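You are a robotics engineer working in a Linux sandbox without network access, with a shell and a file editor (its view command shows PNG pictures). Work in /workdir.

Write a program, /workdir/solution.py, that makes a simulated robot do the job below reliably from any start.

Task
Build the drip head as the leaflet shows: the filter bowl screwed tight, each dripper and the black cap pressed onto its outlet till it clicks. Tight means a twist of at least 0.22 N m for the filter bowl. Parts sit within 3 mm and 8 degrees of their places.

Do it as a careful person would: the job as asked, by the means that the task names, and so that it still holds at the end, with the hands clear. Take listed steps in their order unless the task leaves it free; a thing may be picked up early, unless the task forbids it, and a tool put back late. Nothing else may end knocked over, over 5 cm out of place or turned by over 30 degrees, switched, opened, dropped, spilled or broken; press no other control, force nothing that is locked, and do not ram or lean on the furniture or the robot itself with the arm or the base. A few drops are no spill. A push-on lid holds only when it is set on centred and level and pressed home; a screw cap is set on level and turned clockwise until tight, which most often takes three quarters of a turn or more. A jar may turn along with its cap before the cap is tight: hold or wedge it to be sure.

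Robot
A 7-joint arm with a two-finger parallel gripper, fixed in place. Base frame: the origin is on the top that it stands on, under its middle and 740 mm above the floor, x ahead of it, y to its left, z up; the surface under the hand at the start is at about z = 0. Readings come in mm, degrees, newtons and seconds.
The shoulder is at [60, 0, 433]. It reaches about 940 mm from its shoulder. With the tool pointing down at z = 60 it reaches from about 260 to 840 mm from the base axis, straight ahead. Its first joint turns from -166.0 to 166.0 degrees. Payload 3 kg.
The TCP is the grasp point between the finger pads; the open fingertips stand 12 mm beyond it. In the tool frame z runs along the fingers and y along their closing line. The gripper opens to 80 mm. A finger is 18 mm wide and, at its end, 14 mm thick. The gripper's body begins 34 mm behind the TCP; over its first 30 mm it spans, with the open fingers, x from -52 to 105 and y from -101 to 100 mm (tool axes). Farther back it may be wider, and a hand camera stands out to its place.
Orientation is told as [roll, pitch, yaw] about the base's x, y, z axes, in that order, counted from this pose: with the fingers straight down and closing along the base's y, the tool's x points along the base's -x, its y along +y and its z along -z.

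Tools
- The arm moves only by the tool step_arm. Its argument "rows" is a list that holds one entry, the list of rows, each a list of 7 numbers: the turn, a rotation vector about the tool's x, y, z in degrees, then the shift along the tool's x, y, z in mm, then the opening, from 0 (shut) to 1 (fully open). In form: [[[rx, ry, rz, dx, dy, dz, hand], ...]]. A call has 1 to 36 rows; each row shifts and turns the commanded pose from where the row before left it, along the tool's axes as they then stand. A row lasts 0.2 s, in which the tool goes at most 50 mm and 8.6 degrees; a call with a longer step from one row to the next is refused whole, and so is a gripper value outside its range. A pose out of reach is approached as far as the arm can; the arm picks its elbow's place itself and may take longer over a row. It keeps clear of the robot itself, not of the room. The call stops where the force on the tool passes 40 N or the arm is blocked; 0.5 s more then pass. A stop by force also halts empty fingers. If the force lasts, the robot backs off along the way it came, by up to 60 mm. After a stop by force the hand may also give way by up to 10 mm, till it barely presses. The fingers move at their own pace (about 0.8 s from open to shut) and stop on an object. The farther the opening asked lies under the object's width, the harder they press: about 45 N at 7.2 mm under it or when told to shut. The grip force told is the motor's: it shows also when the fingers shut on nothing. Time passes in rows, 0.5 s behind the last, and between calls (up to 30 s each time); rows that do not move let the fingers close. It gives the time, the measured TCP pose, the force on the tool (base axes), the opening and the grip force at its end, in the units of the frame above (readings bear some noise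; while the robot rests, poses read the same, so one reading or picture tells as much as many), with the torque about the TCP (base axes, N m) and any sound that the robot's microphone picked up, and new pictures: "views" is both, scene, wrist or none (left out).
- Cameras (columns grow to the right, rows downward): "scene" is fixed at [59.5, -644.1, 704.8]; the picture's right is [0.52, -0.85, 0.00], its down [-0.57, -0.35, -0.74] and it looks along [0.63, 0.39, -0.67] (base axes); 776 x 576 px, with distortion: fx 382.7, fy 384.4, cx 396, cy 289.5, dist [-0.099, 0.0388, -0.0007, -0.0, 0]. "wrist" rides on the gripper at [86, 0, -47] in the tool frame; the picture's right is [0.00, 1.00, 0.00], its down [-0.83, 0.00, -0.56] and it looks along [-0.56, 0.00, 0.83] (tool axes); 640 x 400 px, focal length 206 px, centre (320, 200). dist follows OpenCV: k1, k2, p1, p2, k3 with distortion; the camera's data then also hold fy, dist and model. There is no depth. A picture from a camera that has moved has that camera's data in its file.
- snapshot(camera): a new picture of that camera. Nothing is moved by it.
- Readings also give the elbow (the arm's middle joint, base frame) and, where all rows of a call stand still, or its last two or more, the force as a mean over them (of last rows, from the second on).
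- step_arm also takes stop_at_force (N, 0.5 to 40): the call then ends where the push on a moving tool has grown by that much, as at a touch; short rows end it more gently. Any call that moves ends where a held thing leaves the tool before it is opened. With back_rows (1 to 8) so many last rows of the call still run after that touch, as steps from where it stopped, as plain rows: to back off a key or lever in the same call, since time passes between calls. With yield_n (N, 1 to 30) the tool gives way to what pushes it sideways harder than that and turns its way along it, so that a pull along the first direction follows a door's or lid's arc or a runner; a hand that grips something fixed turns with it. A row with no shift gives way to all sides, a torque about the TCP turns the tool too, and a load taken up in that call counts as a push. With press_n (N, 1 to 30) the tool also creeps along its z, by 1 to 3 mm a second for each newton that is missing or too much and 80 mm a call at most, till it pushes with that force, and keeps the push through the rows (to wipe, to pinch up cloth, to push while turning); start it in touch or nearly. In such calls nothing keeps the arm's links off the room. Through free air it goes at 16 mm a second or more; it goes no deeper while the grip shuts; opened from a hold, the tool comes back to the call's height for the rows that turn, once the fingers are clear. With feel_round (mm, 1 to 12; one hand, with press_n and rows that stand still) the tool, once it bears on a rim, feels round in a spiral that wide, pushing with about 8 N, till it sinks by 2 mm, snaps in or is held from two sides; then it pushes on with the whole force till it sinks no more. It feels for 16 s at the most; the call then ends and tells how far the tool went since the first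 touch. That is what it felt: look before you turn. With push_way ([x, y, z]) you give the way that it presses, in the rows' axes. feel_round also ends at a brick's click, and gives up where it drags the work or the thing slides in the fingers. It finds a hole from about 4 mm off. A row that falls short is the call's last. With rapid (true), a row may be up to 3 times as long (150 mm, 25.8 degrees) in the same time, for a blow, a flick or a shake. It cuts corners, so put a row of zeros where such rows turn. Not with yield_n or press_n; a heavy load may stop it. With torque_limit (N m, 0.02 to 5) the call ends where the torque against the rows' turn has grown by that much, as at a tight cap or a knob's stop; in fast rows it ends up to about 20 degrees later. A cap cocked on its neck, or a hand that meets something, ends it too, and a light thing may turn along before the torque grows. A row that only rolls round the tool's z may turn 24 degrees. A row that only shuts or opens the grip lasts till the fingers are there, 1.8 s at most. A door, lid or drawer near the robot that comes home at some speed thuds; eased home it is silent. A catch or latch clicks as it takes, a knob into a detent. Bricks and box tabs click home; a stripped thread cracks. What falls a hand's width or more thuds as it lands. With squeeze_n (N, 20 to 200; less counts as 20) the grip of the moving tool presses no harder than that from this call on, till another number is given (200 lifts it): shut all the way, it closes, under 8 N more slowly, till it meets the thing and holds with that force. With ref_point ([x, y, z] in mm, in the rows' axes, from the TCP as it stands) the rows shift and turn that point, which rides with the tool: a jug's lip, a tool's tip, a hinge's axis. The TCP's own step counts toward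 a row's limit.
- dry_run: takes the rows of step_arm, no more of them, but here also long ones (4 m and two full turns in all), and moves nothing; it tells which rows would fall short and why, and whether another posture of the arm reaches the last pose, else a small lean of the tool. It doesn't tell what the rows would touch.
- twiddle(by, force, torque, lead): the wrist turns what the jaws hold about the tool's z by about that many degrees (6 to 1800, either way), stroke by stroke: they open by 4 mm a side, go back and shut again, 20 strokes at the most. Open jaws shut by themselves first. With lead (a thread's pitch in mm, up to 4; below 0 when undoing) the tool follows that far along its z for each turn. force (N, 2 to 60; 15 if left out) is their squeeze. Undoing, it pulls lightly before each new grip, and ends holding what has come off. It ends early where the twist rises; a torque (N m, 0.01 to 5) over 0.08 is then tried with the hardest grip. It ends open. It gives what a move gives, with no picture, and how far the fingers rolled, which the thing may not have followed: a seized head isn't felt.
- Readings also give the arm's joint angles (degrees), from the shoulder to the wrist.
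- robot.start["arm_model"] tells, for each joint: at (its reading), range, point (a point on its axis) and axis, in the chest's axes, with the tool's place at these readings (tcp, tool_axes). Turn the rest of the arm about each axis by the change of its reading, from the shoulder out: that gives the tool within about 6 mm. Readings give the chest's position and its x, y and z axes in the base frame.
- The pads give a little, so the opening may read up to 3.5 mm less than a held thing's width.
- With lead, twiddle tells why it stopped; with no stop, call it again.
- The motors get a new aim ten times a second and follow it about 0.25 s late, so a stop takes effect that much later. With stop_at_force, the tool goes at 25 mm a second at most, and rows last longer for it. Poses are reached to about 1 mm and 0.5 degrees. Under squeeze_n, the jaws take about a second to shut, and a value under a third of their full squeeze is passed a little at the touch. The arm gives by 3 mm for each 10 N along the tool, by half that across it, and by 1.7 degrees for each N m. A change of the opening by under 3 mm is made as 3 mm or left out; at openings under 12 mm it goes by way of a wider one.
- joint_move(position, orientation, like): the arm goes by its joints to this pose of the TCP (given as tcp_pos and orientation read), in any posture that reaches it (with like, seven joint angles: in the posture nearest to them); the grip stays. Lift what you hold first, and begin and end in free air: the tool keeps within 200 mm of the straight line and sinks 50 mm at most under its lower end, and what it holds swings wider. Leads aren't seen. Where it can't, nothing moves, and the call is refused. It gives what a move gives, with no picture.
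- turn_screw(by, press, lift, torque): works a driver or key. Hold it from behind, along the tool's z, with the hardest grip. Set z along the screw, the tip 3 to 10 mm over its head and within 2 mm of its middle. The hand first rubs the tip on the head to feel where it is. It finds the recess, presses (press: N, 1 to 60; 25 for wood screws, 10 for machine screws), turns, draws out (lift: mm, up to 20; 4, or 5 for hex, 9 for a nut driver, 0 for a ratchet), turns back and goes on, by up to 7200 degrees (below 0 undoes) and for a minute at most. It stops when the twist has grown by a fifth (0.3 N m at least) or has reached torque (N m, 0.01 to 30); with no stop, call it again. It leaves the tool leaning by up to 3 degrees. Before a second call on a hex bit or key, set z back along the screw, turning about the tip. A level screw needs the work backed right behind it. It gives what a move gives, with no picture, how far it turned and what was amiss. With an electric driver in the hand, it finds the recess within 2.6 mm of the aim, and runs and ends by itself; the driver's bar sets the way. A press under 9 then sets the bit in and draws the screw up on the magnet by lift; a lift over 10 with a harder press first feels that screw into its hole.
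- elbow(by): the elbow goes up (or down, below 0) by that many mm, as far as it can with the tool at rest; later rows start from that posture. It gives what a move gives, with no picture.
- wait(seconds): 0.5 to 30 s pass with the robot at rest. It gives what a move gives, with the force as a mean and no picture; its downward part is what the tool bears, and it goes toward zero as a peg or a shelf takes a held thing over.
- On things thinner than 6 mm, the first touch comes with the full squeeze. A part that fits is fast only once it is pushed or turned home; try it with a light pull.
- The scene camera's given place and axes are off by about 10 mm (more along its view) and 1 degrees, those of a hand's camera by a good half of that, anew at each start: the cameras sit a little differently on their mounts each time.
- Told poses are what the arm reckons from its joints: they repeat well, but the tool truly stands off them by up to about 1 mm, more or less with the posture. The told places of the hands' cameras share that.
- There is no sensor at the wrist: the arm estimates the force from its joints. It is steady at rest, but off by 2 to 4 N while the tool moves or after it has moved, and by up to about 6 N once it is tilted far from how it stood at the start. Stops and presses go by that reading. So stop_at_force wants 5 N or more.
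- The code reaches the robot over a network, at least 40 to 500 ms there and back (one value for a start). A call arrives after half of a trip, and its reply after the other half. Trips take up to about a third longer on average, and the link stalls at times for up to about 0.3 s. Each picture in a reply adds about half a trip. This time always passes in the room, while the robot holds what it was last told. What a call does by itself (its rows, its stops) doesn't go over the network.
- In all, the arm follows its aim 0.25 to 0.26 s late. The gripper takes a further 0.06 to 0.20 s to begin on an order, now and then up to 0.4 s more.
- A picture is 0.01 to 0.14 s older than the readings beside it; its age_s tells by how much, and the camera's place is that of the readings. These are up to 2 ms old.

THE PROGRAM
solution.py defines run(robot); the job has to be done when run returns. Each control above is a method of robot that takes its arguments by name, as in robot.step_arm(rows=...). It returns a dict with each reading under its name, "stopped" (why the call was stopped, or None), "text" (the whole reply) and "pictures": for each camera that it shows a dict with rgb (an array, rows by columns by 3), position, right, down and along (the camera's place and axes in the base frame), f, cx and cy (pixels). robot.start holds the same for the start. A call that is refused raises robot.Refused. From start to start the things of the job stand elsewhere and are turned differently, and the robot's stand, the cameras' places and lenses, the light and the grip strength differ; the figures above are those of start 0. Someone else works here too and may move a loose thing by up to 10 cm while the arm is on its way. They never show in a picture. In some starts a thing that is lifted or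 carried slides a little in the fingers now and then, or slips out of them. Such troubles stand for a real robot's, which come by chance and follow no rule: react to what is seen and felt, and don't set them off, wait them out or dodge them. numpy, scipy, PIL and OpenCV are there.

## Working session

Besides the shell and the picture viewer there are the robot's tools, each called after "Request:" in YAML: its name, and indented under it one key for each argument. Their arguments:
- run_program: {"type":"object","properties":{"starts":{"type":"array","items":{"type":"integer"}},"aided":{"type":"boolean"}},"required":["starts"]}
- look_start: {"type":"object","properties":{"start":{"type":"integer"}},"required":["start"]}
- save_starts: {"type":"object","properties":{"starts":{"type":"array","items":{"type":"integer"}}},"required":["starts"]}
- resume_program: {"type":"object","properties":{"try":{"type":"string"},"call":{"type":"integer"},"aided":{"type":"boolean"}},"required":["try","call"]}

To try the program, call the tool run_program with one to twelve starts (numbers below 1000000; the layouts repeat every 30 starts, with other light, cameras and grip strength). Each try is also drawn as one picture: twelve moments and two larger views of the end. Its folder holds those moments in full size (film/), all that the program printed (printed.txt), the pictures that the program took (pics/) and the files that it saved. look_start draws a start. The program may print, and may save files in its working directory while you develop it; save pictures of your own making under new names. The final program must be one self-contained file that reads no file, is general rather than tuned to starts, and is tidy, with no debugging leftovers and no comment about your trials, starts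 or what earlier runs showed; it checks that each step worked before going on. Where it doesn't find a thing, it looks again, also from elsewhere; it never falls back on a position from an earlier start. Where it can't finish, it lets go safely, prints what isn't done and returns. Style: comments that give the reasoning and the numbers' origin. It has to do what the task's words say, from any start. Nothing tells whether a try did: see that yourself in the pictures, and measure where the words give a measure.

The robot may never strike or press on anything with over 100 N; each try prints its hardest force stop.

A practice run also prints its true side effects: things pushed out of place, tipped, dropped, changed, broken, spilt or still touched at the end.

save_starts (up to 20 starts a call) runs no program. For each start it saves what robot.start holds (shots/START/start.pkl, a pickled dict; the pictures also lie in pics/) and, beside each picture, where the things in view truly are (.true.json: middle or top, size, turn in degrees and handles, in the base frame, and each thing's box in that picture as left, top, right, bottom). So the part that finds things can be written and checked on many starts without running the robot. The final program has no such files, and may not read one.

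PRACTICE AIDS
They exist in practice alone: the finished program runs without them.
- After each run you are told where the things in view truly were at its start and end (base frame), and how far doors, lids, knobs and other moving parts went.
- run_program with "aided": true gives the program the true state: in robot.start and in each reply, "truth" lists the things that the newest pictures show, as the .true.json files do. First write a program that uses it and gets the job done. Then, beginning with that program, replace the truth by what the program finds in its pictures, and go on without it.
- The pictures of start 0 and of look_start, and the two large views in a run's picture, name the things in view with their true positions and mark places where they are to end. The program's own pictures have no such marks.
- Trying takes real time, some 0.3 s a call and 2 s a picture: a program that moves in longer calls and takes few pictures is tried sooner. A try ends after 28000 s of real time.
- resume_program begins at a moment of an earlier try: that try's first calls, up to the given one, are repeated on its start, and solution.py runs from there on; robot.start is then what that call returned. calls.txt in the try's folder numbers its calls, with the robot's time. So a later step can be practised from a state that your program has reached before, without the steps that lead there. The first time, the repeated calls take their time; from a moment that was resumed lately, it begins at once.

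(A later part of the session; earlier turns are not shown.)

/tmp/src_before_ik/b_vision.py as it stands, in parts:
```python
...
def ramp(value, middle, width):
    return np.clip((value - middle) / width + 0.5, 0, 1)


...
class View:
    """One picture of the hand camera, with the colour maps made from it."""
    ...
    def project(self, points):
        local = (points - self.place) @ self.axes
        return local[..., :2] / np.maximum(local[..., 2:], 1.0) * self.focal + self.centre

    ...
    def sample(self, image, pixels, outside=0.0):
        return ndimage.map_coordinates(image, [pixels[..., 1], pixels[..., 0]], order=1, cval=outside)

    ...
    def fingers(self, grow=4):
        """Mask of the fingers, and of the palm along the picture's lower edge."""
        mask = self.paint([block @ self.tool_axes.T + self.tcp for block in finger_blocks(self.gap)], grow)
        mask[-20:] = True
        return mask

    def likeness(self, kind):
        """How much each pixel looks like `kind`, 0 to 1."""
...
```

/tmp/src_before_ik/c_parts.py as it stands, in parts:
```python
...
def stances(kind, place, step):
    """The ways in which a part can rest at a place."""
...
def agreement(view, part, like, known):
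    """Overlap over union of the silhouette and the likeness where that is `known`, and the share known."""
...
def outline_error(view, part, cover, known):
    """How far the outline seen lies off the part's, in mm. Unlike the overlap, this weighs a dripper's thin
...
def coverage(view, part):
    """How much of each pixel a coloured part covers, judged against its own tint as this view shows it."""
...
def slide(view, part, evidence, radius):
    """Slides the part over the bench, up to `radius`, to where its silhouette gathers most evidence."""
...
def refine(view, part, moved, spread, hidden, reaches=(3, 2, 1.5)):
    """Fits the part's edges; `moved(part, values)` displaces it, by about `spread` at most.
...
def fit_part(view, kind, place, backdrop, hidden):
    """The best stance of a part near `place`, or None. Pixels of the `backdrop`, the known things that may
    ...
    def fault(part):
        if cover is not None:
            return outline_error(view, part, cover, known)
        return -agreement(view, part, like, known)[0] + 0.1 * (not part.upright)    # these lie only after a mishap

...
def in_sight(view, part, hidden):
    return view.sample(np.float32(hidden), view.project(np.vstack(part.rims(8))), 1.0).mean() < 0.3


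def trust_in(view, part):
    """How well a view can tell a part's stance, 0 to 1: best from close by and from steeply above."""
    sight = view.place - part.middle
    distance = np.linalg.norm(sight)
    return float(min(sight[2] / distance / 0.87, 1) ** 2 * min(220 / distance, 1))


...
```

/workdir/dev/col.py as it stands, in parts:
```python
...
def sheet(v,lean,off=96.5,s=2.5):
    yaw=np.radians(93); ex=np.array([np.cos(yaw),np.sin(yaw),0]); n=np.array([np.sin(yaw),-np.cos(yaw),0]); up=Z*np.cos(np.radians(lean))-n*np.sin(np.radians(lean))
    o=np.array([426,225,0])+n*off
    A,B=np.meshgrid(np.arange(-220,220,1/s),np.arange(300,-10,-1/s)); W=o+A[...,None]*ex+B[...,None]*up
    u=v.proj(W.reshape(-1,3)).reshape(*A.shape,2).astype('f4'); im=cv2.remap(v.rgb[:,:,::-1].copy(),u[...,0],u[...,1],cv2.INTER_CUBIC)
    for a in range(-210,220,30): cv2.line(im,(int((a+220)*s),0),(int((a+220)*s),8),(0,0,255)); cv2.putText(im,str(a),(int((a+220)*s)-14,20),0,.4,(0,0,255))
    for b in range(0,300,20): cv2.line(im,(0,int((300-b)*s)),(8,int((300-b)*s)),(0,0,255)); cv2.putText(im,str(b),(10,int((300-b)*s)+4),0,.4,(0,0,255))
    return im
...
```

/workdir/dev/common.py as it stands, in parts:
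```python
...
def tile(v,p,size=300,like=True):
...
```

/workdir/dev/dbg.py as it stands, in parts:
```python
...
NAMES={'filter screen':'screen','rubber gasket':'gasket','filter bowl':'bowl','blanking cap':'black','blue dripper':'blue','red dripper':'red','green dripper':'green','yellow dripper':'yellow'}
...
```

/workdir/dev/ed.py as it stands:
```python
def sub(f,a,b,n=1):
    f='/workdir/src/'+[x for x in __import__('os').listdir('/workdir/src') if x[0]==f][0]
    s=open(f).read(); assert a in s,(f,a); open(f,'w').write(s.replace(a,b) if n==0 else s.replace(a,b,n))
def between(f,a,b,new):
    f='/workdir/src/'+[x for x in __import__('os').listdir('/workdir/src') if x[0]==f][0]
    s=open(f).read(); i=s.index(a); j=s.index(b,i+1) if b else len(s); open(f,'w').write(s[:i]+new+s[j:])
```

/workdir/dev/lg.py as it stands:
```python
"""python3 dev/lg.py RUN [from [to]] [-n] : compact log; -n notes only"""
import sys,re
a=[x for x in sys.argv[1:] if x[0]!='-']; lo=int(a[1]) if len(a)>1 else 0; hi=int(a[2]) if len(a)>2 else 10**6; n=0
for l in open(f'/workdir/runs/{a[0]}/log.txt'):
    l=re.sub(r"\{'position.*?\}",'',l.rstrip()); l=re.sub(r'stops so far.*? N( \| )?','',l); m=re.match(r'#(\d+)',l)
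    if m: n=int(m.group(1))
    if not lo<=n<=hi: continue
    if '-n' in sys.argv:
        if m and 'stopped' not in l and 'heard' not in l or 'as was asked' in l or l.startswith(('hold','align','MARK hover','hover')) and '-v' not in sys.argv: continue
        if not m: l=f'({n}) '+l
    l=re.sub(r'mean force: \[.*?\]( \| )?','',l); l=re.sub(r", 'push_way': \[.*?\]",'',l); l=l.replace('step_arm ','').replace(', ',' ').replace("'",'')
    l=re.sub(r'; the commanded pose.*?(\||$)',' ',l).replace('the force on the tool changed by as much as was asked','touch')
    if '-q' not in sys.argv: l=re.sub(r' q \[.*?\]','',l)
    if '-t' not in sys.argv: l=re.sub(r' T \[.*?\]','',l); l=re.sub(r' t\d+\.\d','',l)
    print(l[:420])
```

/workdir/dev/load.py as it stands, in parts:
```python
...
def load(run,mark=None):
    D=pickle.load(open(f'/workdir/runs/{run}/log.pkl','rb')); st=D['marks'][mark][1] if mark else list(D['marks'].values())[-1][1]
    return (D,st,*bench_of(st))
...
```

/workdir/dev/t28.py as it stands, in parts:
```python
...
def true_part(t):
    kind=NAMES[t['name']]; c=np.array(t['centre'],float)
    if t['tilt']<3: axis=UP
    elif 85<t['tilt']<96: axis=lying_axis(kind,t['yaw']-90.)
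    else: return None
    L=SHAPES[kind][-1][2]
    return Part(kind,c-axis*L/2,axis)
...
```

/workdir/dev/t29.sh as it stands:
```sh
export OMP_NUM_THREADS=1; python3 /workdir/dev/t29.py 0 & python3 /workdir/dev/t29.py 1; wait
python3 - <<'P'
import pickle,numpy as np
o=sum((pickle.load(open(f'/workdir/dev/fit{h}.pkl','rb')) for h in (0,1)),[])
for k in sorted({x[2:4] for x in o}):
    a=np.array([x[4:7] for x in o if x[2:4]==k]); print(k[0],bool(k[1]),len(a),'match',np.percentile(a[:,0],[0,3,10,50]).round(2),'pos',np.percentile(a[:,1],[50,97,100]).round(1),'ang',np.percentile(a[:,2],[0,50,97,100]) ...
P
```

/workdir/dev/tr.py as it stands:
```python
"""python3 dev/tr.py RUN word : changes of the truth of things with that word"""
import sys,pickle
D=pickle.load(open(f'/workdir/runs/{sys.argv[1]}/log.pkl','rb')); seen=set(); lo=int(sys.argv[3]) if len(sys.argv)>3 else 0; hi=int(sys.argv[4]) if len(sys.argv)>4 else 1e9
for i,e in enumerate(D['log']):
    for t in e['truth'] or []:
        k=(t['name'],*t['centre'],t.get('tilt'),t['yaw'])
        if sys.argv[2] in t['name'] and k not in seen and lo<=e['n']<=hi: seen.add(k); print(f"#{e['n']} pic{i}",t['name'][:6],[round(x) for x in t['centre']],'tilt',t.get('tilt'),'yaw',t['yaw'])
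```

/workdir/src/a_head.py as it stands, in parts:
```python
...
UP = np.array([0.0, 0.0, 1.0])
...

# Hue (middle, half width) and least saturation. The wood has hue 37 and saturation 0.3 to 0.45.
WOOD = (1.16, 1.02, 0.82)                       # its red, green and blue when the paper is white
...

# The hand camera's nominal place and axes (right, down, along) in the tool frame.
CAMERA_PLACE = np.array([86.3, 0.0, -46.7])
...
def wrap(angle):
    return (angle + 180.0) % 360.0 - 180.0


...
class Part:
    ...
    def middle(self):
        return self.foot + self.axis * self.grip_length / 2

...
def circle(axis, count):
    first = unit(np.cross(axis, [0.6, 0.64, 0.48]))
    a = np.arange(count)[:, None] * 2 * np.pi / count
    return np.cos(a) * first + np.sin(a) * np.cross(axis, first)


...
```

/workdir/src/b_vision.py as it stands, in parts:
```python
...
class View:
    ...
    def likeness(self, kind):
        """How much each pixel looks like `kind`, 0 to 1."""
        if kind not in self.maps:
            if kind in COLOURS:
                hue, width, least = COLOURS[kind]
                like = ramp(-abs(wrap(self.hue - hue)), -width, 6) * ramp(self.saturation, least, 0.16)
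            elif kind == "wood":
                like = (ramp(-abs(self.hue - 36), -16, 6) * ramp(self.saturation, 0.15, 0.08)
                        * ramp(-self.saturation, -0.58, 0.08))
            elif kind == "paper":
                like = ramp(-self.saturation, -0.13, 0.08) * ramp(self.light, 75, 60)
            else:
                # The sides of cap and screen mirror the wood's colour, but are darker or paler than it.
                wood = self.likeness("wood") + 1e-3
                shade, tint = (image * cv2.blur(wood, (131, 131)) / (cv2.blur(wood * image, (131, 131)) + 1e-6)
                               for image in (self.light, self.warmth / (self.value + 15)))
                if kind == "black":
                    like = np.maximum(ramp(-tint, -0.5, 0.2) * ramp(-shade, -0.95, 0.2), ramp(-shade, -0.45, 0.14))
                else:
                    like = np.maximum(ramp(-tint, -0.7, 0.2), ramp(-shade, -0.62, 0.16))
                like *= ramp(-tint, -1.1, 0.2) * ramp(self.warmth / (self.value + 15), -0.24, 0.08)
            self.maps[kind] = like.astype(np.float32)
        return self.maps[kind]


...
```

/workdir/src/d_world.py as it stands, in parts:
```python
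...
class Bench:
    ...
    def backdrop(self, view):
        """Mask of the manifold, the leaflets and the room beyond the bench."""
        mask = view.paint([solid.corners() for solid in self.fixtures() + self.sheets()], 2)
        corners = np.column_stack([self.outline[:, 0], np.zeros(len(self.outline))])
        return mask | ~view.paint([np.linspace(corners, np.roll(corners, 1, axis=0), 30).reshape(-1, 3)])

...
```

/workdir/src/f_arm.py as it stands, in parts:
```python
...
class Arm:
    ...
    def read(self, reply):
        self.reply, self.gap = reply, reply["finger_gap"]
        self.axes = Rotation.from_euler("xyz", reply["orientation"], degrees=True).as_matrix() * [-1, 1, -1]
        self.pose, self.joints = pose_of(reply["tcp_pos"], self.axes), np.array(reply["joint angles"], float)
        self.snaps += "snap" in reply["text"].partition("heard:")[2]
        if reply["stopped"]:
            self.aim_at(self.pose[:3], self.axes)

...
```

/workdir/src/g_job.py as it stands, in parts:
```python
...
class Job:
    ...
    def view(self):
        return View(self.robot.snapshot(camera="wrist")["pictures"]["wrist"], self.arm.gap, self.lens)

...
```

```bash
cd /workdir && python3 - <<'E'
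exec(open('/workdir/dev/ed.py').read())
between('a','# Hue (middle','# The hand camera\'s nominal','''# Hue (middle, half width) and least saturation, which is that of a flat face in the lamp's glare.
COLOURS = {
    "red": (0, 14, 0.27), "gasket": (19, 11, 0.46), "yellow": (55, 15, 0.34),
    "green": (125, 35, 0.24), "bowl": (182, 20, 0.28), "blue": (224, 18, 0.40),
}
WOOD, WOOD_HUE = (1.16, 1.02, 0.82), 35.0       # the bench's red, green and blue when the paper is white

''')
sub('b','''                like = ramp(-abs(wrap(self.hue - hue)), -width, 6) * ramp(self.saturation, least, 0.16)
''','''                least = np.interp(abs(self.hue - WOOD_HUE), (6, 12), (0.6, least))     # or wood would pass
                like = ramp(-abs(wrap(self.hue - hue)), -width, 6) * ramp(self.saturation, least, 0.16)
''')
sub('b','ramp(-abs(self.hue - 36), -16, 6)','ramp(-abs(self.hue - WOOD_HUE), -16, 6)')
E
bash dev/t29.sh; cat dev/t22.py; cat dev/simall.sh; cat dev/sim.py
```

```text
black True 122 match [0.52 0.68 0.76 0.84] pos [0.6 1.6 1.8] ang [0. 0. 0. 0.]
blue False 69 match [0.71 0.75 0.8  0.87] pos [0.9 7.7 8. ] ang [ 0.  1. 91. 91.]
blue True 27 match [0.78 0.79 0.81 0.85] pos [0.9 2.  2.4] ang [0. 0. 0. 0.]
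bowl False 57 match [0.9  0.9  0.93 0.96] pos [0.7 2.5 3.3] ang [  0.   1. 137. 138.]
bowl True 13 match [0.92 0.94 0.97 0.98] pos [0.5 1.8 1.9] ang [0. 0. 0. 0.]
gasket True 34 match [0.75 0.76 0.77 0.82] pos [0.6 1.5 1.7] ang [0. 0. 0. 0.]
green False 138 match [0.   0.84 0.88 0.92] pos [ 1.   6.7 99. ] ang [ 0.  1. 90. 99.]
green True 8 match [0.94 0.94 0.95 0.96] pos [0.7 1.3 1.3] ang [0. 0. 0. 0.]
red False 192 match [0.73 0.86 0.9  0.93] pos [0.9 6.8 7.7] ang [ 0.  1. 91. 92.]
red True 124 match [0.7  0.83 0.89 0.93] pos [0.9 3.1 8.8] ang [ 0.  0. 90. 90.]
screen True 48 match [0.   0.   0.51 0.88] pos [ 0.6 99.  99. ] ang [ 0.  0. 99. 99.]
yellow False 152 match [0.63 0.8  0.89 0.93] pos [1.1 6.8 7.1] ang [  0.   1.  91. 140.]
yellow True 28 match [0.78 0.79 0.83 0.92] pos [0.7 1.2 1.6] ang [0. 0. 0. 0.]
__name__='x'
exec(open('/workdir/dev/sim.py').read())
for s in range(30):
    try: b=layout(s)
    except Exception as e: print(s,'none'); continue
    o=[]
    for p in b.loose:
        c=[q for q in b.seen if q.kind==p.kind]; d=min([np.linalg.norm(q.middle-p.middle) for q in c]+[999])
        q=min(c,key=lambda q:np.linalg.norm(q.middle-p.middle)) if c else None
        if d>4 or q.axis@p.axis<.9: o.append(f"{p.kind}@{b.manifold.to_local(p.middle)[:2].round()} d{d:.0f}"+(f" a{np.degrees(np.arccos(np.clip(q.axis@p.axis,-1,1))):.0f} t{trust(q):.2f}" if d<30 else ''))
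    cl=[f"{b.manifold.to_local(c.middle)[:2].round()}{(2*c.half).round()}" for c in b.clutter if b.manifold.to_local(c.middle)[0]<390]
    print(s,*o,'| clutter',*cl)
export OMP_NUM_THREADS=1; (python3 dev/sim.py 0 1 2 3 4 5 6 7 8 9 10 11 13 14 15 > /tmp/s1 2>&1 &  python3 dev/sim.py $(seq 16 29) > /tmp/s2 2>&1; wait); cat /tmp/s1 /tmp/s2 | grep -v '^[0-9]*  [0-9]*s$'
"""offline planner check with perfect outcomes"""
exec(open('/workdir/dev/common.py').read())
import json
exec(open('/workdir/dev/load.py').read().split('\n',1)[1])
def layout(s,seen=False):
    T={}
    for f in glob.glob(f'/workdir/shots/{s}/pics/*.true.json'):
        for t in json.load(open(f))['things']: T[(t['name'],*t['centre'])]=t
    for f in sorted(glob.glob(f'/workdir/runs/*_start{s}/first.pkl'))[::-1]+sorted(glob.glob(f'/workdir/runs/*_start{s}/log.pkl'))[::-1]:
        M=pickle.load(open(f,'rb')).get('marks',{})
        if 'step0' in M: break
    b,_=bench_of(M['step0'][1]); b.seen=b.loose
    b.loose=[true_part(t) for t in T.values() if t['name'] in NAMES]
    g=[p for p in b.loose if p.kind=='gasket'][0]
    b.rails=[Solid.box(Frame(*g.middle[:2],b.manifold.yaw),*r) for r in RAILS]
    return b
def J(b,p): return b.posture(p[None],b.obstacles())[0][0]
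def pose_s(p): return '['+' '.join(f'{x:.0f}' for x in p)+']'
def simulate(s,verbose=False,b=None):
    b=b or layout(s); m=b.manifold; pose=np.array([*m.to_base([100,-60,200]),m.yaw+90,10]); out=[]; t0=time.time()
    steps=[('gasket',0,36),('screen',0,36),('bowl',0,40)]+[(k,x,36) for k,x in zip(('blue','red','black','yellow','red','green'),OUTLETS)]
    for k,x,z in steps:
        seat=m.to_base([x,0,z]); part=[p for p in b.loose if p.kind==k][0]; shifts=0; txt=k+':'
        for n in range(6):
            try:
                pose=find_lookout(b,pose,part.middle,80,170)
                mv=plan_move(b,pose,part,seat,shifts)
                if not np.isfinite(mv.cost): raise Trouble('no way')
                h=in_tool(squared(part,mv.grasp),mv.grasp)
                r0=find_route(b,J(b,pose),raised(mv.grasp,50),mv.gap)
                b.loose.remove(part)
                r=find_route(b,J(b,raised(mv.grasp,20)),raised(mv.put,70 if (mv.purpose=='mount') and k=='bowl' else 25),width(k),part_spheres(h))
            except Trouble as e:
                txt+=f' FAIL({e})'
                if part in b.loose: b.loose.remove(part)
                break
            new=in_base(h,mv.put); pose=raised(mv.put,50)
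            kindm='M' if (mv.purpose=='mount') else 'S' if mv.put[4]==mv.grasp[4] else 'T'
            txt+=f' {kindm}{mv.cost:.0f}/{mv.grasp[4]:.0f}'+(f'>{mv.put[4]:.0f}' if kindm=='T' else '')+f'^{link_frames(r)[-1][0][:,2].max():.0f}'
            if verbose: print(k,kindm,round(mv.cost),pose_s(mv.grasp),mv.gap,b.room(mv.grasp,mv.gap).round(),pose_s(mv.put),b.room(mv.put,width(k)+8).round(),[pose_s(w) for w in r])
            if (mv.purpose=='mount'): b.fitted.append(Part(k,seat,UP)); break
            shifts+=kindm=='S'
            part=resting(k,new.middle,UP if new.axis[2]>.7 else lying_axis(k,bearing(new.axis))); b.loose.append(part)
        if verbose or 'FAIL' in txt or max(map(int,__import__('re').findall(r'[MST](\d+)',txt)))>60 or max(map(int,__import__('re').findall(r'\^(\d+)',txt)))>200: out.append(txt)
    print(s,' | '.join(out),f'{time.time()-t0:.0f}s',flush=True)
if __name__=='__main__':
    a=[int(x) for x in sys.argv[1:]]
    for s in a: simulate(s,len(a)==1)
```

```bash
cd /workdir && cat > dev/t30.py <<'E'
exec(open('/workdir/dev/load.py').read())
o=sum((pickle.load(open(f'/workdir/dev/fit{h}.pkl','rb')) for h in (0,1)),[])
bad=[x for x in o if x[4]<.62 or x[3] and x[6]>10 or 12<x[6]<80 or x[6]>96]
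print(len(bad)); ims=[]; seen=set()
for x in bad:
    if (x[0],x[2],round(x[6]/20)) in seen: continue
    seen.add((x[0],x[2],round(x[6]/20)))
    D,st,b,lens=load(x[0],'step0'); e=D['log'][x[1]]; v=View(e['pic'],e['gap'],lens); h=v.fingers()
    for t in e['truth']:
        if NAMES.get(t['name'])==x[2] and (t['tilt']<3)==x[3] and t['centre'][2]<40 and trust_in(v,true_part(t))>.9:
            p=true_part(t); q=fit_part(v,p.kind,p.middle+[3,-3,0],b.backdrop(v)|h,h); print(x[:3],np.round(x[4:7],2),t['tilt'])
            ims.append(tile(v,q or p,200))
sheet(ims[:16],4)
E
OMP_NUM_THREADS=1 python3 dev/t30.py
```

```text
27
('042_start1', 26, 'bowl') [ 0.97  0.41 64.37] 93
('042_start12', 6, 'screen') [ 0 99 99] 0
('042_start12', 50, 'yellow') [  0.63   4.54 139.72] 90
('042_start19', 17, 'black') [0.56 0.69 0.  ] 0
('042_start19', 26, 'bowl') [ 0.97  0.41 72.9 ] 93
('042_start21', 25, 'bowl') [ 0.95  1.28 74.7 ] 93
('042_start24', 54, 'red') [ 0.7   2.25 90.  ] 0
('042_start24', 54, 'red') [ 0.7   2.25 90.  ] 0
('042_start6', 24, 'bowl') [ 0.96  0.91 70.31] 93
('042_start6', 26, 'bowl') [ 0.97  0.5  67.1 ] 93
('042_start11', 38, 'green') [ 0 99 99] 90
('042_start14', 28, 'bowl') [ 0.96  0.33 64.38] 93
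('042_start2', 6, 'screen') [ 0 99 99] 0
('042_start23', 25, 'bowl') [ 0.96  1.1  64.63] 93
('042_start9', 13, 'bowl') [  0.94   0.23 137.81] 93
('042_start9', 44, 'red') [ 0.82  4.88 90.  ] 0
('042_start9', 44, 'red') [ 0.82  4.88 90.  ] 0
```

View /workdir/dev/a.png

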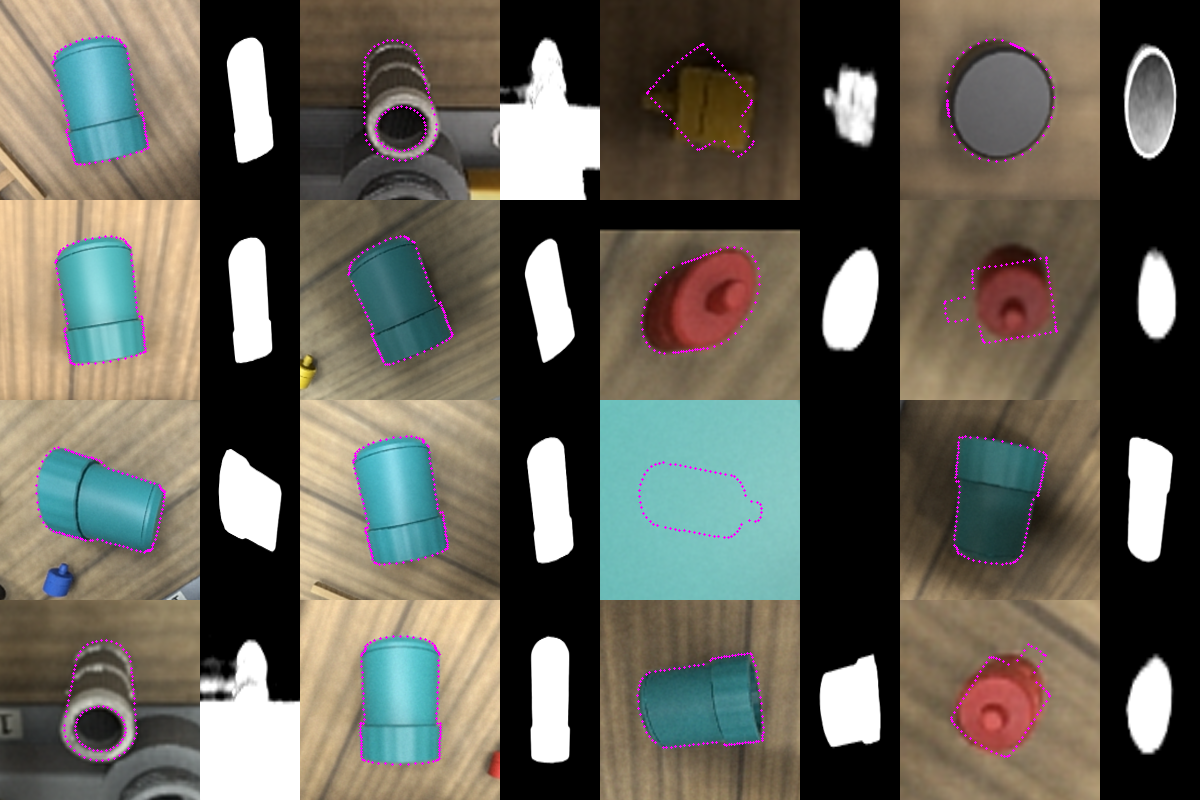

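```bash
cd /workdir && cat > dev/t31.py <<'E'
exec(open('/workdir/dev/load.py').read())
ims=[]
for r,i,kind in (('042_start24',54,'red'),('042_start9',44,'red'),('042_start12',50,'yellow')):
    D,st,b,lens=load(r,'step0'); e=D['log'][i]; v=view=View(e['pic'],e['gap'],lens); hidden=v.fingers(); backdrop=b.backdrop(v)|hidden
    for t in e['truth']:
        if NAMES.get(t['name'])==kind and t['centre'][2]<40:
            p=true_part(t); place=p.middle+[3,-3,0]
            like = view.likeness(kind)
            known = np.float32(~hidden & (~backdrop | (like > 0.5) & (kind in COLOURS)))
            evidence = (2 * like - 1) * known
            trials = [slide(view, part, evidence, 8 + part.grip_length / 3) for part in stances(kind, place, 15.0)]
            cover = coverage(view, trials[0])
            f=lambda q:(round(outline_error(view,q,cover,known),2),round(float(agreement(view,q,like,known)[0]),2),bool(q.upright))
            S=sorted(trials,key=f); print(r,t['tilt'],p.middle.round(),f(trials[0]),[f(q) for q in S[:3]])
            R=[refine(view, slide(view, part, evidence, 3), shifted_on_bench, [3, 3, 10], known < 0.5)[0] for part in [trials[0]]+S[:3]]; print('   ',[f(q) for q in R])
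            c=np.int32(v.project(place)); c=np.maximum(c,35); sl=np.s_[c[1]-35:c[1]+35,c[0]-35:c[0]+35]
            row=[np.ascontiguousarray(e['pic']['rgb'][...,::-1])[sl]]+[cv2.cvtColor(np.uint8(255*x[sl]),cv2.COLOR_GRAY2BGR) for x in (like,cover)]
            ims.append(cv2.resize(np.hstack(row),None,fx=2.5,fy=2.5,interpolation=cv2.INTER_NEAREST))
sheet(ims,2)
E
OMP_NUM_THREADS=1 python3 dev/t31.py | sed 's/np.float64//g'
```

```text
042_start24 0 [674. 183.  10.] ((1.96), 0.89, True) [((1.96), 0.89, True), ((2.37), 0.75, False), ((2.43), 0.72, False)]
    [((2.0), 0.9, True), ((2.0), 0.9, True), ((2.36), 0.74, False), ((2.45), 0.72, False)]
042_start24 0 [643.  35.  10.] ((1.83), 0.82, True) [((1.72), 0.7, False), ((1.73), 0.7, False), ((1.74), 0.71, False)]
    [((1.84), 0.82, True), ((1.55), 0.7, False), ((1.67), 0.68, False), ((1.63), 0.69, False)]
042_start9 0 [ 648. -133.   10.] ((1.8), 0.78, True) [((1.8), 0.78, True), ((2.0), 0.82, False), ((2.05), 0.82, False)]
    [((3.05), 0.74, True), ((3.05), 0.74, True), ((2.22), 0.81, False), ((2.16), 0.82, False)]
042_start9 0 [ 647. -132.   30.] ((1.9), 0.78, True) [((1.9), 0.78, True), ((2.07), 0.82, False), ((2.11), 0.82, False)]
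    [((3.05), 0.74, True), ((3.05), 0.74, True), ((2.21), 0.81, False), ((2.16), 0.82, False)]
042_start12 90 [724.  65.  10.] ((3.76), 0.72, True) [((2.52), 0.75, False), ((2.63), 0.74, False), ((2.84), 0.66, False)]
    [((3.85), 0.71, True), ((2.95), 0.76, False), ((2.88), 0.76, False), ((2.73), 0.63, False)]
```

```bash
cd /workdir && python3 - <<'E'
exec(open('/workdir/dev/ed.py').read())
between('c','    def fault(part):','    trials = [refine(','''    def fault(part):
        miss = 1 - agreement(view, part, like, known)[0]
        if cover is None:
            return miss + 0.1 * (not part.upright)      # these lie only after a mishap
        return miss + outline_error(view, part, cover, known) / 4

''')
E
cat > dev/t32.py <<'E'
exec(open('/workdir/dev/load.py').read())
out=[]
for f in sorted(glob.glob('/workdir/runs/0[34][0-9]_*/log.pkl')):
    r=f.split('/')[3]
    try: D,st,b,lens=load(r,'step0')
    except Exception as e: continue
    for i,e in enumerate(D['log']):
        v=None
        for t in e['truth'] or []:
            if NAMES.get(t['name'])=='black' and t['tilt']<3 or any(w in t['name'] for w in ('collar','nut','sleeve')):
                p=Part('black',np.array(t['centre'],float)*[1,1,0],UP); H=2*t['centre'][2]
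                if H>45 or NAMES.get(t['name'])=='black' and H>22: continue
                v=v or View(e['pic'],e['gap'],lens)
                if trust_in(v,p)<0.5 or not in_sight(v,p,v.fingers()): continue
                top=v.project(p.foot+UP*H+circle(UP,12)*t['size'][0]*.33); wood=v.likeness('wood')+1e-3
                shade=v.light*cv2.blur(wood,(131,131))/(cv2.blur(wood*v.light,(131,131))+1e-6)
                out.append((t['name'],float(np.median(v.sample(shade,top)))))
for k in {o[0] for o in out}:
    a=np.array([o[1] for o in out if o[0]==k]); print(k,len(a),np.percentile(a,[0,10,50,80,90,97,100],axis=0).round(2))
E
OMP_NUM_THREADS=1 python3 dev/t32.py;  bash dev/t29.sh | grep -v bowl
```

```text
long axle sleeve 236 [0.   0.54 0.62 0.68 0.72 0.79 1.03]
blanking cap 549 [0.25 0.4  0.56 0.74 0.8  0.86 0.95]
short collar 198 [0.16 0.2  0.23 0.24 0.26 0.29 0.6 ]
black True 122 match [0.52 0.68 0.76 0.84] pos [0.6 1.6 1.8] ang [0. 0. 0. 0.]
blue False 69 match [0.71 0.75 0.81 0.87] pos [0.9 7.7 8. ] ang [ 0.  1. 91. 91.]
blue True 27 match [0.78 0.79 0.81 0.85] pos [0.9 2.  2.4] ang [0. 0. 0. 0.]
gasket True 34 match [0.75 0.76 0.77 0.82] pos [0.6 1.5 1.7] ang [0. 0. 0. 0.]
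green False 138 match [0.   0.85 0.89 0.92] pos [ 1.   6.7 99. ] ang [ 0.  1. 91. 99.]
green True 8 match [0.94 0.94 0.95 0.96] pos [0.7 1.3 1.3] ang [0. 0. 0. 0.]
red False 192 match [0.73 0.86 0.9  0.93] pos [0.9 6.8 7.7] ang [ 0.  1. 91. 92.]
red True 124 match [0.78 0.83 0.89 0.93] pos [0.8 3.  8.8] ang [ 0.  0. 90. 90.]
screen True 48 match [0.   0.   0.51 0.88] pos [ 0.6 99.  99. ] ang [ 0.  0. 99. 99.]
yellow False 152 match [0.68 0.8  0.89 0.93] pos [1.1 6.8 7.1] ang [ 0.  1. 91. 92.]
yellow True 28 match [0.78 0.79 0.83 0.92] pos [0.7 1.2 1.6] ang [0. 0. 0. 0.]
```

```bash
cd /workdir && python3 - <<'E'
exec(open('/workdir/dev/ed.py').read())
sub('b','ramp(-shade, -0.95, 0.2)','ramp(-shade, -1.1, 0.2)')
E
grep -H TROUBLE runs/042_start*/log.txt | cut -c10- | sed 's/.log.txt:TROUBLE//' | uniq -c; for s in 1 2 9 12 19 21 23 24 26; do python3 dev/lg.py 042_start$s -n -q | grep -E "^#" | grep -v -E "torque grew|heard|left the tool|leant" | sed "s/^/$s /" | cut -c1-300; done
```

```text
      1 start1 the blue part has moved
      3 start11 the hand met something over the yellow part
      1 start11 the yellow part has moved
      1 start11 the hand met something over the yellow part
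      1 start12 a move ended early: the held thing left the tool; the commanded pose is now the measured one
      1 start14 the hand met something over the blue part
      1 start14 a move ended early: the held thing left the tool; the commanded pose is now the measured one
      1 start14 the blue part is not in the grip
      1 start14 a move ended early: the held thing left the tool; the commanded pose is now the measured one
      1 start19 a move ended early: None
      1 start19 the hand met something over the yellow part
      1 start19 a move ended early: the held thing left the tool; the commanded pose is now the measured one
      1 start24 a move ended early: stopped in row 3: the force on the tool passed its limit at 52 N (the readings are from after the stop); the commanded pose is now the measured one
      1 start26 a move ended early: the held thing left the tool; the commanded pose is now the measured one
      4 start26 no way to take the green part
      1 start6 a move ended early: None
      2 start6 a move ended early: the held thing left the tool; the commanded pose is now the measured one
      1 start9 a move ended early: None
      1 start9 the red part does not go onto its place
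      2 start9 the hand met something over the green part
1 #352 2 {press_n: 8.0 feel_round: 3.0} [517.2 237.3 53.4] [-0.6 1.0 140.8] F [1.5 3.4 -1.0] gap 19.1 30.6 q [28 41 0 128 -2 10 -111] the tool went since the first touch: [-0.4 -0.2 0.2] | stopped in row 2: it sank and bears again or is held from two sides 
1 #448 2 {press_n: 8.0 feel_round: 3.0} [510.8 314.1 52.6] [-0.1 1.0 65.1] F [-2.1 0.6 5.4] gap 19.3 29.5 q [34 43 0 120 -3 17 -28] the tool went since the first touch: [-0.2 0.5 0.0] | stopped in row 2: it sank and bears again or is held from two sides 
1 #480 2 {press_n: 8.0 feel_round: 3.0} [506.8 351.1 52.4] [-0.1 1.9 110.6] F [0.0 0.5 0.6] gap 19.3 30.1 q [39 45 -1 116 -4 19 -68] the tool went since the first touch: [-0.5 0.4 -9.8] | stopped in row 2: it sank and bears again or is held from two sides 
1 #540 2 {press_n: 8.0 feel_round: 3.0} [503.2 388.4 53.4] [0.0 0.9 -129.7] F [-0.9 0.0 1.2] gap 18.9 30.1 q [40 47 2 113 -3 20 -187] the tool went since the first touch: [-0.4 -0.5 -9.0] | stopped in row 2: it sank and bears again or is held from two sides 
2 #91 2 {press_n: 8.0 feel_round: 3.0} [634.3 46.9 81.6] [-0.9 5.4 -161.2] F [-0.5 0.4 2.6] gap 23.7 17.1 q [-2 41 5 120 -5 14 -192] the tool went since the first touch: [-1.3 -1.6 -12.8] | stopped in row 2: it sank and bears again or is held from two sides 
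2 #250 2 {press_n: 8.0 feel_round: 3.0} [630.5 122.8 53.9] [-0.6 21.3 123.3] F [-0.2 1.7 2.8] gap 19.2 26.7 q [-17 53 32 110 -83 42 -48] the tool went since the first touch: [-0.4 -0.1 0.1] | stopped in row 2: it sank and bears again or is held from two sides 
2 #353 2 {press_n: 8.0 feel_round: 3.0} [627.5 161.5 53.3] [-0.2 0.8 138.8] F [0.3 -1.5 3.3] gap 19.2 25.7 q [18 47 -2 113 2 20 -124] the tool went since the first touch: [-0.7 0.4 -8.8] | stopped in row 2: it sank and bears again or is held from two sides 
2 #452 2 {press_n: 8.0 feel_round: 3.0} [621.8 237.4 53.4] [-0.3 0.5 138.9] F [2.1 1.3 2.4] gap 18.9 25.4 q [25 49 -2 108 2 23 -117] the tool went since the first touch: [-1.2 0.6 -9.9] | stopped in row 2: it sank and bears again or is held from two sides 
2 #500 2 {press_n: 8.0 feel_round: 3.0} [619.0 276.2 52.6] [0.3 0.6 138.6] F [-2.0 0.4 3.6] gap 19.2 25.9 q [1 55 25 102 -42 33 -86] the tool went since the first touch: [0.0 0.6 0.1] | stopped in row 2: it sank and bears again or is held from two sides 
9 #251 2 {press_n: 8.0 feel_round: 3.0} [586.6 88.9 54.8] [-0.3 -21.6 -109.1] F [0.0 0.3 1.3] gap 19.0 36.2 q [-14 50 27 111 -56 50 -197] the tool went since the first touch: [-0.9 -0.5 -8.9] | stops so far: 1 | stopped in row 2: it sank and bears again or is held from two sides 
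9 #402 2 {press_n: 8.0 feel_round: 3.0} [586.5 131.2 59.2] [-0.1 0.8 -139.4] F [-0.1 -2.9 4.0] gap 19.0 35.7 q [0 43 10 122 -24 16 -189] the tool went since the first touch: [-3.5 4.0 -3.3] | stops so far: 1 | stopped in row 2: it sank and bears again or is held from two sides 
9 #506 2 {press_n: 8.0 feel_round: 3.0} [588.9 126.2 53.1] [-0.1 1.5 -138.9] F [0.3 -2.4 3.5] gap 19.0 35.5 q [0 44 10 122 -23 15 -192] the tool went since the first touch: [-0.9 -0.8 -10.2] | stops so far: 1 | stopped in row 2: it sank and bears again or is held from two sides 
9 #610 2 {press_n: 8.0 feel_round: 3.0} [594.5 201.8 53.1] [0.0 0.3 -64.2] F [-0.5 -0.5 2.9] gap 19.2 36.0 q [21 45 0 116 1 19 84] the tool went since the first touch: [-0.6 0.0 -8.8] | stops so far: 1 | stopped in row 2: it sank and bears again or is held from two sides 
9 #727 2 {press_n: 8.0 feel_round: 3.0} [599.2 278.6 53.0] [0.1 1.8 131.0] F [-1.7 -2.1 2.5] gap 19.0 36.7 q [30 49 -3 108 1 23 -103] the tool went since the first touch: [-0.4 0.1 -9.3] | hardest press of base trunk or arm so far: 34 N | stops so far: 3 | stopped in row 2: it sank and bears again o
12 #244 2 {press_n: 8.0 feel_round: 3.0} [569.2 106.2 53.9] [0.1 -21.1 -108.3] F [-0.7 -1.4 3.3] gap 19.1 42.7 q [-9 47 23 115 -53 46 -196] the tool went since the first touch: [-0.4 -0.7 -9.0] | stopped in row 2: it sank and bears again or is held from two sides 
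12 #351 2 {press_n: 8.0 feel_round: 3.0} [571.4 144.4 53.2] [0.1 0.5 131.6] F [-0.9 -1.6 3.7] gap 19.1 43.1 q [15 42 0 125 -2 14 -114] the tool went since the first touch: [-0.9 -0.2 -9.2] | stopped in row 2: it sank and bears again or is held from two sides 
12 #372 2 {press_n: 8.0 feel_round: 3.0} [573.9 182.1 53.1] [0.1 0.0 131.6] F [-2.0 -3.0 1.6] gap 18.9 43.6 q [18 43 1 122 -3 16 -110] the tool went since the first touch: [-0.7 -0.2 -8.8] | stopped in row 2: it sank and bears again or is held from two sides 
19 #421 2 {press_n: 8.0 feel_round: 3.0} [635.6 120.1 53.2] [-0.3 0.7 130.8] F [-0.8 -0.6 1.5] gap 18.9 32.2 q [13 47 -1 113 0 20 -119] the tool went since the first touch: [-1.6 0.2 -10.1] | stopped in row 2: it sank and bears again or is held from two sides 
19 #460 2 {press_n: 8.0 feel_round: 3.0} [638.0 156.6 54.9] [-0.2 -27.5 -139.2] F [-0.3 0.3 2.7] gap 18.9 31.8 q [15 57 4 85 -15 64 -193] the tool went since the first touch: [-2.2 -1.3 -10.7] | stopped in row 2: it sank and bears again or is held from two sides 
19 #656 2 {press_n: 8.0 feel_round: 3.0} [643.4 234.1 52.9] [0.0 0.7 115.8] F [-0.2 0.5 0.7] gap 19.2 31.9 q [21 51 1 103 -3 26 -91] the tool went since the first touch: [-0.5 -0.1 -8.8] | hardest press of base trunk or arm so far: 46 N | stops so far: 1 | stopped in row 2: it sank and bears again o
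19 #697 2 {press_n: 8.0 feel_round: 3.0} [646.3 271.8 52.8] [-0.1 -0.4 131.1] F [-2.0 -0.5 -0.4] gap 19.2 32.0 q [24 53 1 98 -1 29 -106] the tool went since the first touch: [-0.4 -0.1 -8.7] | hardest press of base trunk or arm so far: 46 N | stops so far: 1 | stopped in row 2: it sank and bears aga
21 #375 2 {press_n: 8.0 feel_round: 3.0} [554.5 157.0 52.3] [-0.6 1.0 133.9] F [0.8 -0.5 2.4] gap 19.3 32.9 q [18 41 -1 128 -1 11 -115] the tool went since the first touch: [-0.5 -0.2 0.2] | stopped in row 2: it sank and bears again or is held from two sides 
21 #413 2 {press_n: 8.0 feel_round: 3.0} [555.3 194.5 52.9] [-0.7 -0.6 134.3] F [0.9 1.7 1.5] gap 19.3 33.0 q [20 42 1 124 0 13 -114] the tool went since the first touch: [-0.5 -0.3 0.3] | stopped in row 2: it sank and bears again or is held from two sides 
21 #457 2 {press_n: 8.0 feel_round: 3.0} [556.7 232.7 52.5] [0.2 1.5 133.9] F [0.0 0.9 3.5] gap 18.9 33.1 q [27 43 -2 121 -2 15 -106] the tool went since the first touch: [0.1 0.1 -8.7] | stopped in row 2: it sank and bears again or is held from two sides 
21 #548 2 {press_n: 8.0 feel_round: 3.0} [558.4 308.2 53.2] [-0.3 1.9 133.8] F [0.0 -0.2 2.2] gap 18.7 32.9 q [32 46 0 113 -4 20 -98] the tool went since the first touch: [-1.3 1.1 -10.8] | stopped in row 2: it sank and bears again or is held from two sides 
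23 #358 2 {press_n: 8.0 feel_round: 3.0} [574.0 247.5 53.1] [0.1 1.4 -57.4] F [-1.4 0.1 1.3] gap 18.8 43.8 q [24 45 2 116 0 19 82] the tool went since the first touch: [-0.5 -0.7 -9.3] | stopped in row 2: it sank and bears again or is held from two sides 
23 #390 2 {press_n: 8.0 feel_round: 3.0} [571.1 286.1 53.2] [0.2 -1.3 -132.7] F [-1.3 0.1 1.3] gap 19.0 43.6 q [26 47 3 112 -8 22 -192] the tool went since the first touch: [-1.5 -1.4 -9.9] | stopped in row 2: it sank and bears again or is held from two sides 
23 #479 2 {press_n: 8.0 feel_round: 3.0} [569.7 324.3 52.9] [-0.1 1.1 -57.3] F [-1.5 -1.5 1.6] gap 19.0 43.7 q [32 48 0 109 2 23 88] the tool went since the first touch: [-0.2 -0.2 -8.9] | stopped in row 2: it sank and bears again or is held from two sides 
23 #554 2 {press_n: 8.0 feel_round: 3.0} [566.8 400.6 53.8] [0.0 -0.2 122.5] F [-1.7 0.0 0.8] gap 18.8 44.4 q [36 53 2 99 -3 29 -82] the tool went since the first touch: [-0.3 -0.3 -8.8] | stopped in row 2: it sank and bears again or is held from two sides 
24 #79 2 {press_n: 8.0 feel_round: 3.0} [552.1 165.2 82.0] [-0.2 4.0 -143.5] F [-0.5 -0.4 0.8] gap 25.1 18.4 q [9 37 7 131 -14 9 -189] the tool went since the first touch: [-0.5 -1.4 -12.6] | stopped in row 2: it sank and bears again or is held from two sides 
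24 #300 3  [679.1 177.0 30.3] [0.0 -9.8 129.9] F [-0.3 -1.5 -0.5] gap 19.7 29.3 q [11 57 4 93 10 34 -125] stopped in row 3: the force on the tool passed its limit at 52 N (the readings are from after the stop) 
24 #393 2 {press_n: 8.0 feel_round: 3.0} [535.3 316.5 53.6] [-0.1 -0.2 51.4] F [1.3 -1.8 0.3] gap 18.9 29.9 q [33 45 0 116 -1 18 -17] the tool went since the first touch: [-0.5 -0.7 -8.8] | stopped in row 2: it sank and bears again or is held from two sides 
```

```bash
cd /workdir && python3 dev/lg.py 042_start9 -n | grep -E "PLAN|TROUBLE|MARK" | cut -c1-170 | sed -n 8,30p; python3 dev/tr.py 042_start9 "red d" 200 500
```

```text
(183) MARK step3 call 183
(185) PLAN blue(660.1,295.8,10.0|178 m0.87 c1.00) [658.1 295.9 13.5 358.0 0.0] 34.0 [644.9 -132.6 13.5 40.0 0.0] 60 shift
(209) PLAN blue(649.9,-132.7,10.0|-143 m0.84 c1.00) [644.7 -136.6 16.4 36.9 -34.0] 34.0 [645.5 -136.9 18.1 -100.0 50.0] 14 turn
(229) PLAN blue(646.9,-130.9,10.0|up m0.72 c1.00) [646.9 -130.9 16.0 -105.0 -20.0] 34.0 [586.6 88.3 52.0 251.0 -20.0] 17 mount
(254) MARK step4 call 254
(258) PLAN red(665.4,201.9,10.0|-41 m0.87 c1.00) [670.2 197.6 16.4 138.6 -34.0] 34.0 [642.1 -135.0 18.1 -140.0 50.0] 35 turn
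(283) PLAN red(719.3,-60.2,10.0|39 m0.90 c0.99) [724.4 -56.1 16.4 219.3 -34.0] 34.0 [642.1 -135.0 18.1 -140.0 50.0] 19 turn
(298) TROUBLE a move ended early: None
(322) PLAN red(652.0,-139.5,10.0|126 m0.74 c0.91) [650.8 -137.8 13.5 305.8 0.0] 34.0 [644.9 -132.6 13.5 40.0 0.0] 40 shift
(352) PLAN red(637.0,-128.6,10.0|-51 m0.85 c0.91) [641.1 -133.6 16.4 129.1 -34.0] 34.0 [642.1 -135.0 18.1 -140.0 50.0] 13 turn
(371) PLAN red(652.3,-126.0,10.0|up m0.69 c1.00) [652.3 -126.0 16.0 -150.0 0.0] 34.0 [589.2 126.3 52.0 221.0 0.0] 12 mount
(411) TROUBLE the red part does not go onto its place
(422) PLAN red(735.8,29.5,10.0|-165 m0.82 c1.00) [733.9 29.0 13.5 -165.0 0.0] 34.0 [733.3 29.0 13.5 -80.0 0.0] 112 shift
(438) PLAN red(733.6,31.8,10.0|-81 m0.89 c1.00) [734.7 25.4 15.9 -80.7 50.0] 34.0 [707.1 -49.3 18.1 -160.0 -34.0] 16 turn
(460) PLAN red(635.6,-135.7,10.0|-143 m0.85 c0.96) [630.4 -139.6 15.9 -143.3 50.0] 34.0 [650.5 -128.0 18.1 -140.0 -34.0] 13 turn
(485) PLAN red(702.4,-50.3,10.0|up m0.89 c1.00) [702.4 -50.3 16.0 -165.0 0.0] 34.0 [589.2 126.3 52.0 221.0 0.0] 8 mount
(509) MARK step5 call 509
(525) PLAN black(736.8,289.2,10.0|up m0.94 c1.00) [736.8 289.2 16.0 -60.0 0.0] 34.0 [591.9 164.2 52.0 -64.0 0.0] 6 mount
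(544) MARK step6 call 544
(547) PLAN yellow(645.4,35.6,10.0|-80 m0.80 c1.00) [645.8 33.7 16.3 189.8 -30.0] 47.0 [706.8 2.9 16.3 -160.0 -30.0] 103 shift
(566) PLAN yellow(706.3,7.5,10.0|-69 m0.70 c1.00) [708.6 1.4 15.9 -69.4 50.0] 34.0 [709.0 -21.3 18.1 -160.0 -34.0] 14 turn
(591) PLAN yellow(706.2,-22.4,10.0|up m0.78 c0.85) [706.2 -22.4 16.0 -60.0 0.0] 34.0 [594.5 202.1 52.0 -64.0 0.0] 8 mount
(613) MARK step7 call 613
#209 pic34 red dr [669, 199, 10] tilt 90 yaw 138.0
#209 pic34 red dr [723, -58, 10] tilt 90 yaw -141.0
#283 pic42 red dr [646, -133, 15] tilt 0 yaw -141.0
#307 pic44 red dr [648, -133, 15] tilt 0 yaw -141.0
#307 pic44 red dr [647, -132, 35] tilt 0 yaw -139.0
#336 pic53 red dr [643, -135, 15] tilt 0 yaw -46.0
#336 pic53 red dr [642, -136, 35] tilt 0 yaw -45.0
#369 pic62 red dr [649, -129, 10] tilt 90 yaw 129.0
#369 pic62 red dr [626, -144, 10] tilt 90 yaw 117.0
#389 pic65 red dr [585, 123, 69] tilt 90 yaw 132.0
#389 pic65 red dr [633, -138, 10] tilt 90 yaw 126.0
#391 pic66 red dr [584, 124, 60] tilt 91 yaw 134.0
#397 pic67 red dr [586, 123, 69] tilt 92 yaw 140.0
#399 pic68 red dr [584, 123, 60] tilt 92 yaw 141.0
#405 pic69 red dr [585, 123, 71] tilt 89 yaw 127.0
#407 pic70 red dr [586, 123, 60] tilt 89 yaw 128.0
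#422 pic71 red dr [732, 29, 10] tilt 89 yaw 104.0
#438 pic73 red dr [734, 28, 10] tilt 89 yaw -171.0
#460 pic75 red dr [703, -51, 15] tilt 0 yaw 75.0
#483 pic77 red dr [648, -130, 15] tilt 0 yaw 50.0
```

```bash
cd /workdir && python3 dev/lg.py 042_start24 255 330 -n | cut -c1-170; python3 dev/tr.py 042_start24 "red d" 200 330; OMP_NUM_THREADS=1 python3 dev/t23.py 26 green; cat dev/t23.py
```

```text
(262) PLAN red(697.9,209.9,10.0|-70 m0.77 c1.00) [700.1 203.8 15.9 -70.2 50.0] 34.0 [680.8 180.1 17.9 -180.0 -34.0] 17 turn
(283) PLAN red(589.9,416.0,10.0|36 m0.84 c1.00) [591.6 417.2 14.9 215.9 -10.0] 34.0 [676.9 178.5 14.7 130.0 -10.0] 129 shift
#300 3  [679.1 177.0 30.3] [0.0 -9.8 129.9] F [-0.3 -1.5 -0.5] gap 19.7 29.3 stopped in row 3: the force on the tool passed its limit at 52 N (the readings are from after
(300) TROUBLE a move ended early: stopped in row 3: the force on the tool passed its limit at 52 N (the readings are from after the stop) 
(315) PLAN red(734.4,132.2,10.0|-12 m0.80 c1.00) [736.4 131.8 13.5 168.4 0.0] 34.0 [641.5 33.3 13.3 80.0 0.0] 185 shift
(330) PLAN red(641.8,35.3,10.0|-100 m0.73 c1.00) [640.7 28.9 16.4 80.0 -34.0] 34.0 [639.0 30.4 17.9 -120.0 50.0] 15 turn
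#204 pic31 red dr [628, 351, 10] tilt 90 yaw -20.0
#204 pic31 red dr [594, 419, 10] tilt 90 yaw -144.0
#262 pic40 red dr [699, 205, 10] tilt 90 yaw 20.0
#281 pic42 red dr [677, 180, 15] tilt 0 yaw -31.0
#309 pic45 red dr [674, 183, 15] tilt 0 yaw -20.0
#309 pic45 red dr [739, 131, 10] tilt 90 yaw 78.0
#330 pic50 red dr [642, 30, 10] tilt 90 yaw -10.0
green(794.4,415.9,10.0|-140 m1.00 c0.00) [ 329.45190463 -238.82091187   10.25756067] 844.0256500465357 29.521406509465677
[ 793.  415.   19. -170.  -20.] [30.  -0.3  0.   0. ]
[793. 415.  19.  10.  20.] [30.  -0.3  0.   0. ]
[793. 415.  16.  10.  20.] [30.  -0.4  0.   0. ]
[ 793.  415.   16. -170.  -20.] [30.  -0.4  0.   0. ]
[793. 415.  20. -35.   0.] [30.  -0.6  0.   0. ]
[ 790.  412.   19. -125.   45.] [30.  -0.9  0.   0. ]
[]
[ 790.  412.   19. -155.   38.] [ 25.5 -11.3] [-18.   6.]
[ 790.  412.   22. -155.   38.] [25.5 -8.3] [-20.   8.]
[ 790.  412.   22. -140.   38.] [30.  -2.7] [-20.  10.]
[ 790.  412.   22. -140.   45.] [30.   0.8] [-20.   7.]
[ 790.  412.   19. -140.   38.] [30.  -3.5] [-21.   9.]
[ 790.  412.   19. -140.   45.] [30.   0.7] [-21.   6.]
__name__='x'
exec(open('/workdir/dev/sim.py').read())
np.set_printoptions(suppress=True,linewidth=150)
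b=layout(int(sys.argv[1])); p=[p for p in b.loose if p.kind==sys.argv[2]][0]; print(fmt(p),b.manifold.to_local(p.middle),np.hypot(*(p.middle-SHOULDER)[:2]),bearing(p.middle-SHOULDER))
g,c,s=loose_grasps(p); r=b.room(g,0 if p.kind=='gasket' else 40,p)
for i in np.argsort(-r.min(axis=1))[:6]: print(g[i].round(),r[i].round(1))
start=np.array([*b.manifold.to_base([100,-60,200]),b.manifold.yaw+90,10])
print([(round(c),ps(g),w) for c,g,w in best_grasps(b,start,p,g,c,s,5)])
S=b.obstacles(p); j,ra=b.posture(g,S); h=b.hand_room(g[:,:3],tool_axes(g),40,S); ok=~np.isnan(j[:,0])
for i in np.flatnonzero(ok)[np.argsort(-np.minimum(h,ra)[ok].min(axis=1))][:6]: print(g[i].round(),h[i].round(1),ra[i].round())
i=np.flatnonzero(ok)[np.argmax(np.minimum(h,ra)[ok].min(axis=1))]
cv2.imwrite('dev/a.png',plot(b,[g[i]],s=1.)[250:,200:])
```

```bash
cd /workdir && python3 dev/lg.py 042_start9 385 410 -n -v | grep -E "hold|align" | cut -c1-170; python3 - <<'E'
import glob,re,numpy as np,collections
S=collections.defaultdict(list)
for f in glob.glob('/workdir/runs/042_*/log.txt'):
    for l in open(f):
        if l.startswith('PLAN'): k=l.split()[1].split('(')[0]
        if l.startswith('hold'): S[k].append(float(l.split()[-1]))
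for k,v in S.items(): print(k,len(v),np.percentile(v,[0,5,25,50,100]).round(2))
E
```

```text
(389) hold [-0.2  0.1 15.4] [-0.002  0.    -1.   ] -> [-0.8  0.1 14.3] [ 0.004  0.    -1.   ] 0.18
(389) align [-0.8  0.2  0.1] [-0.8  0.8 -9.4  0.   0.4]
(391) hold [-0.8  0.1 14.3] [ 0.004  0.    -1.   ] -> [-0.7  0.1 14.5] [ 0.007  0.    -1.   ] 0.23
(391) align [-0.8  0.2 -0. ] [ 1.1 -0.3  0.2  0.   0.1]
(397) hold [-0.7  0.1 14.5] [ 0.007  0.    -1.   ] -> [-1.4  0.1 13.3] [ 0.015  0.    -1.   ] 0.17
(397) align [-0.9  0.1 -0.1] [-0.5 -0.  -9.5  0.   0.4]
(399) hold [-1.4  0.1 13.3] [ 0.015  0.    -1.   ] -> [-1.4  0.1 13.2] [ 0.02  0.   -1.  ] 0.18
(399) align [-0.8  0.   0. ] [0.9 0.7 0.  0.  0.2]
(405) hold [-1.4  0.1 13.2] [ 0.02  0.   -1.  ] -> [-2.4  0.1 11.2] [ 0.031 -0.    -1.   ] 0.17
(405) align [-0.4  0.1 -0.2] [  1.    0.2 -10.5   0.    0.5]
(407) hold [-2.4  0.1 11.2] [ 0.031 -0.    -1.   ] -> [-2.7  0.1 10.6] [ 0.033 -0.    -0.999] 0.2
(407) align [-1.   0.1  0. ] [-0.4  1.   0.1  0.   0.2]
gasket 24 [0.58 0.6  0.62 0.64 0.66]
screen 26 [0.12 0.28 0.33 0.39 0.53]
bowl 24 [0.39 0.4  0.46 0.5  0.59]
blue 24 [0.01 0.07 0.17 0.38 0.42]
red 48 [0.17 0.18 0.33 0.41 0.47]
black 22 [0.17 0.2  0.25 0.28 0.45]
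yellow 20 [0.26 0.26 0.37 0.4  0.45]
green 16 [0.14 0.15 0.19 0.24 0.44]
```

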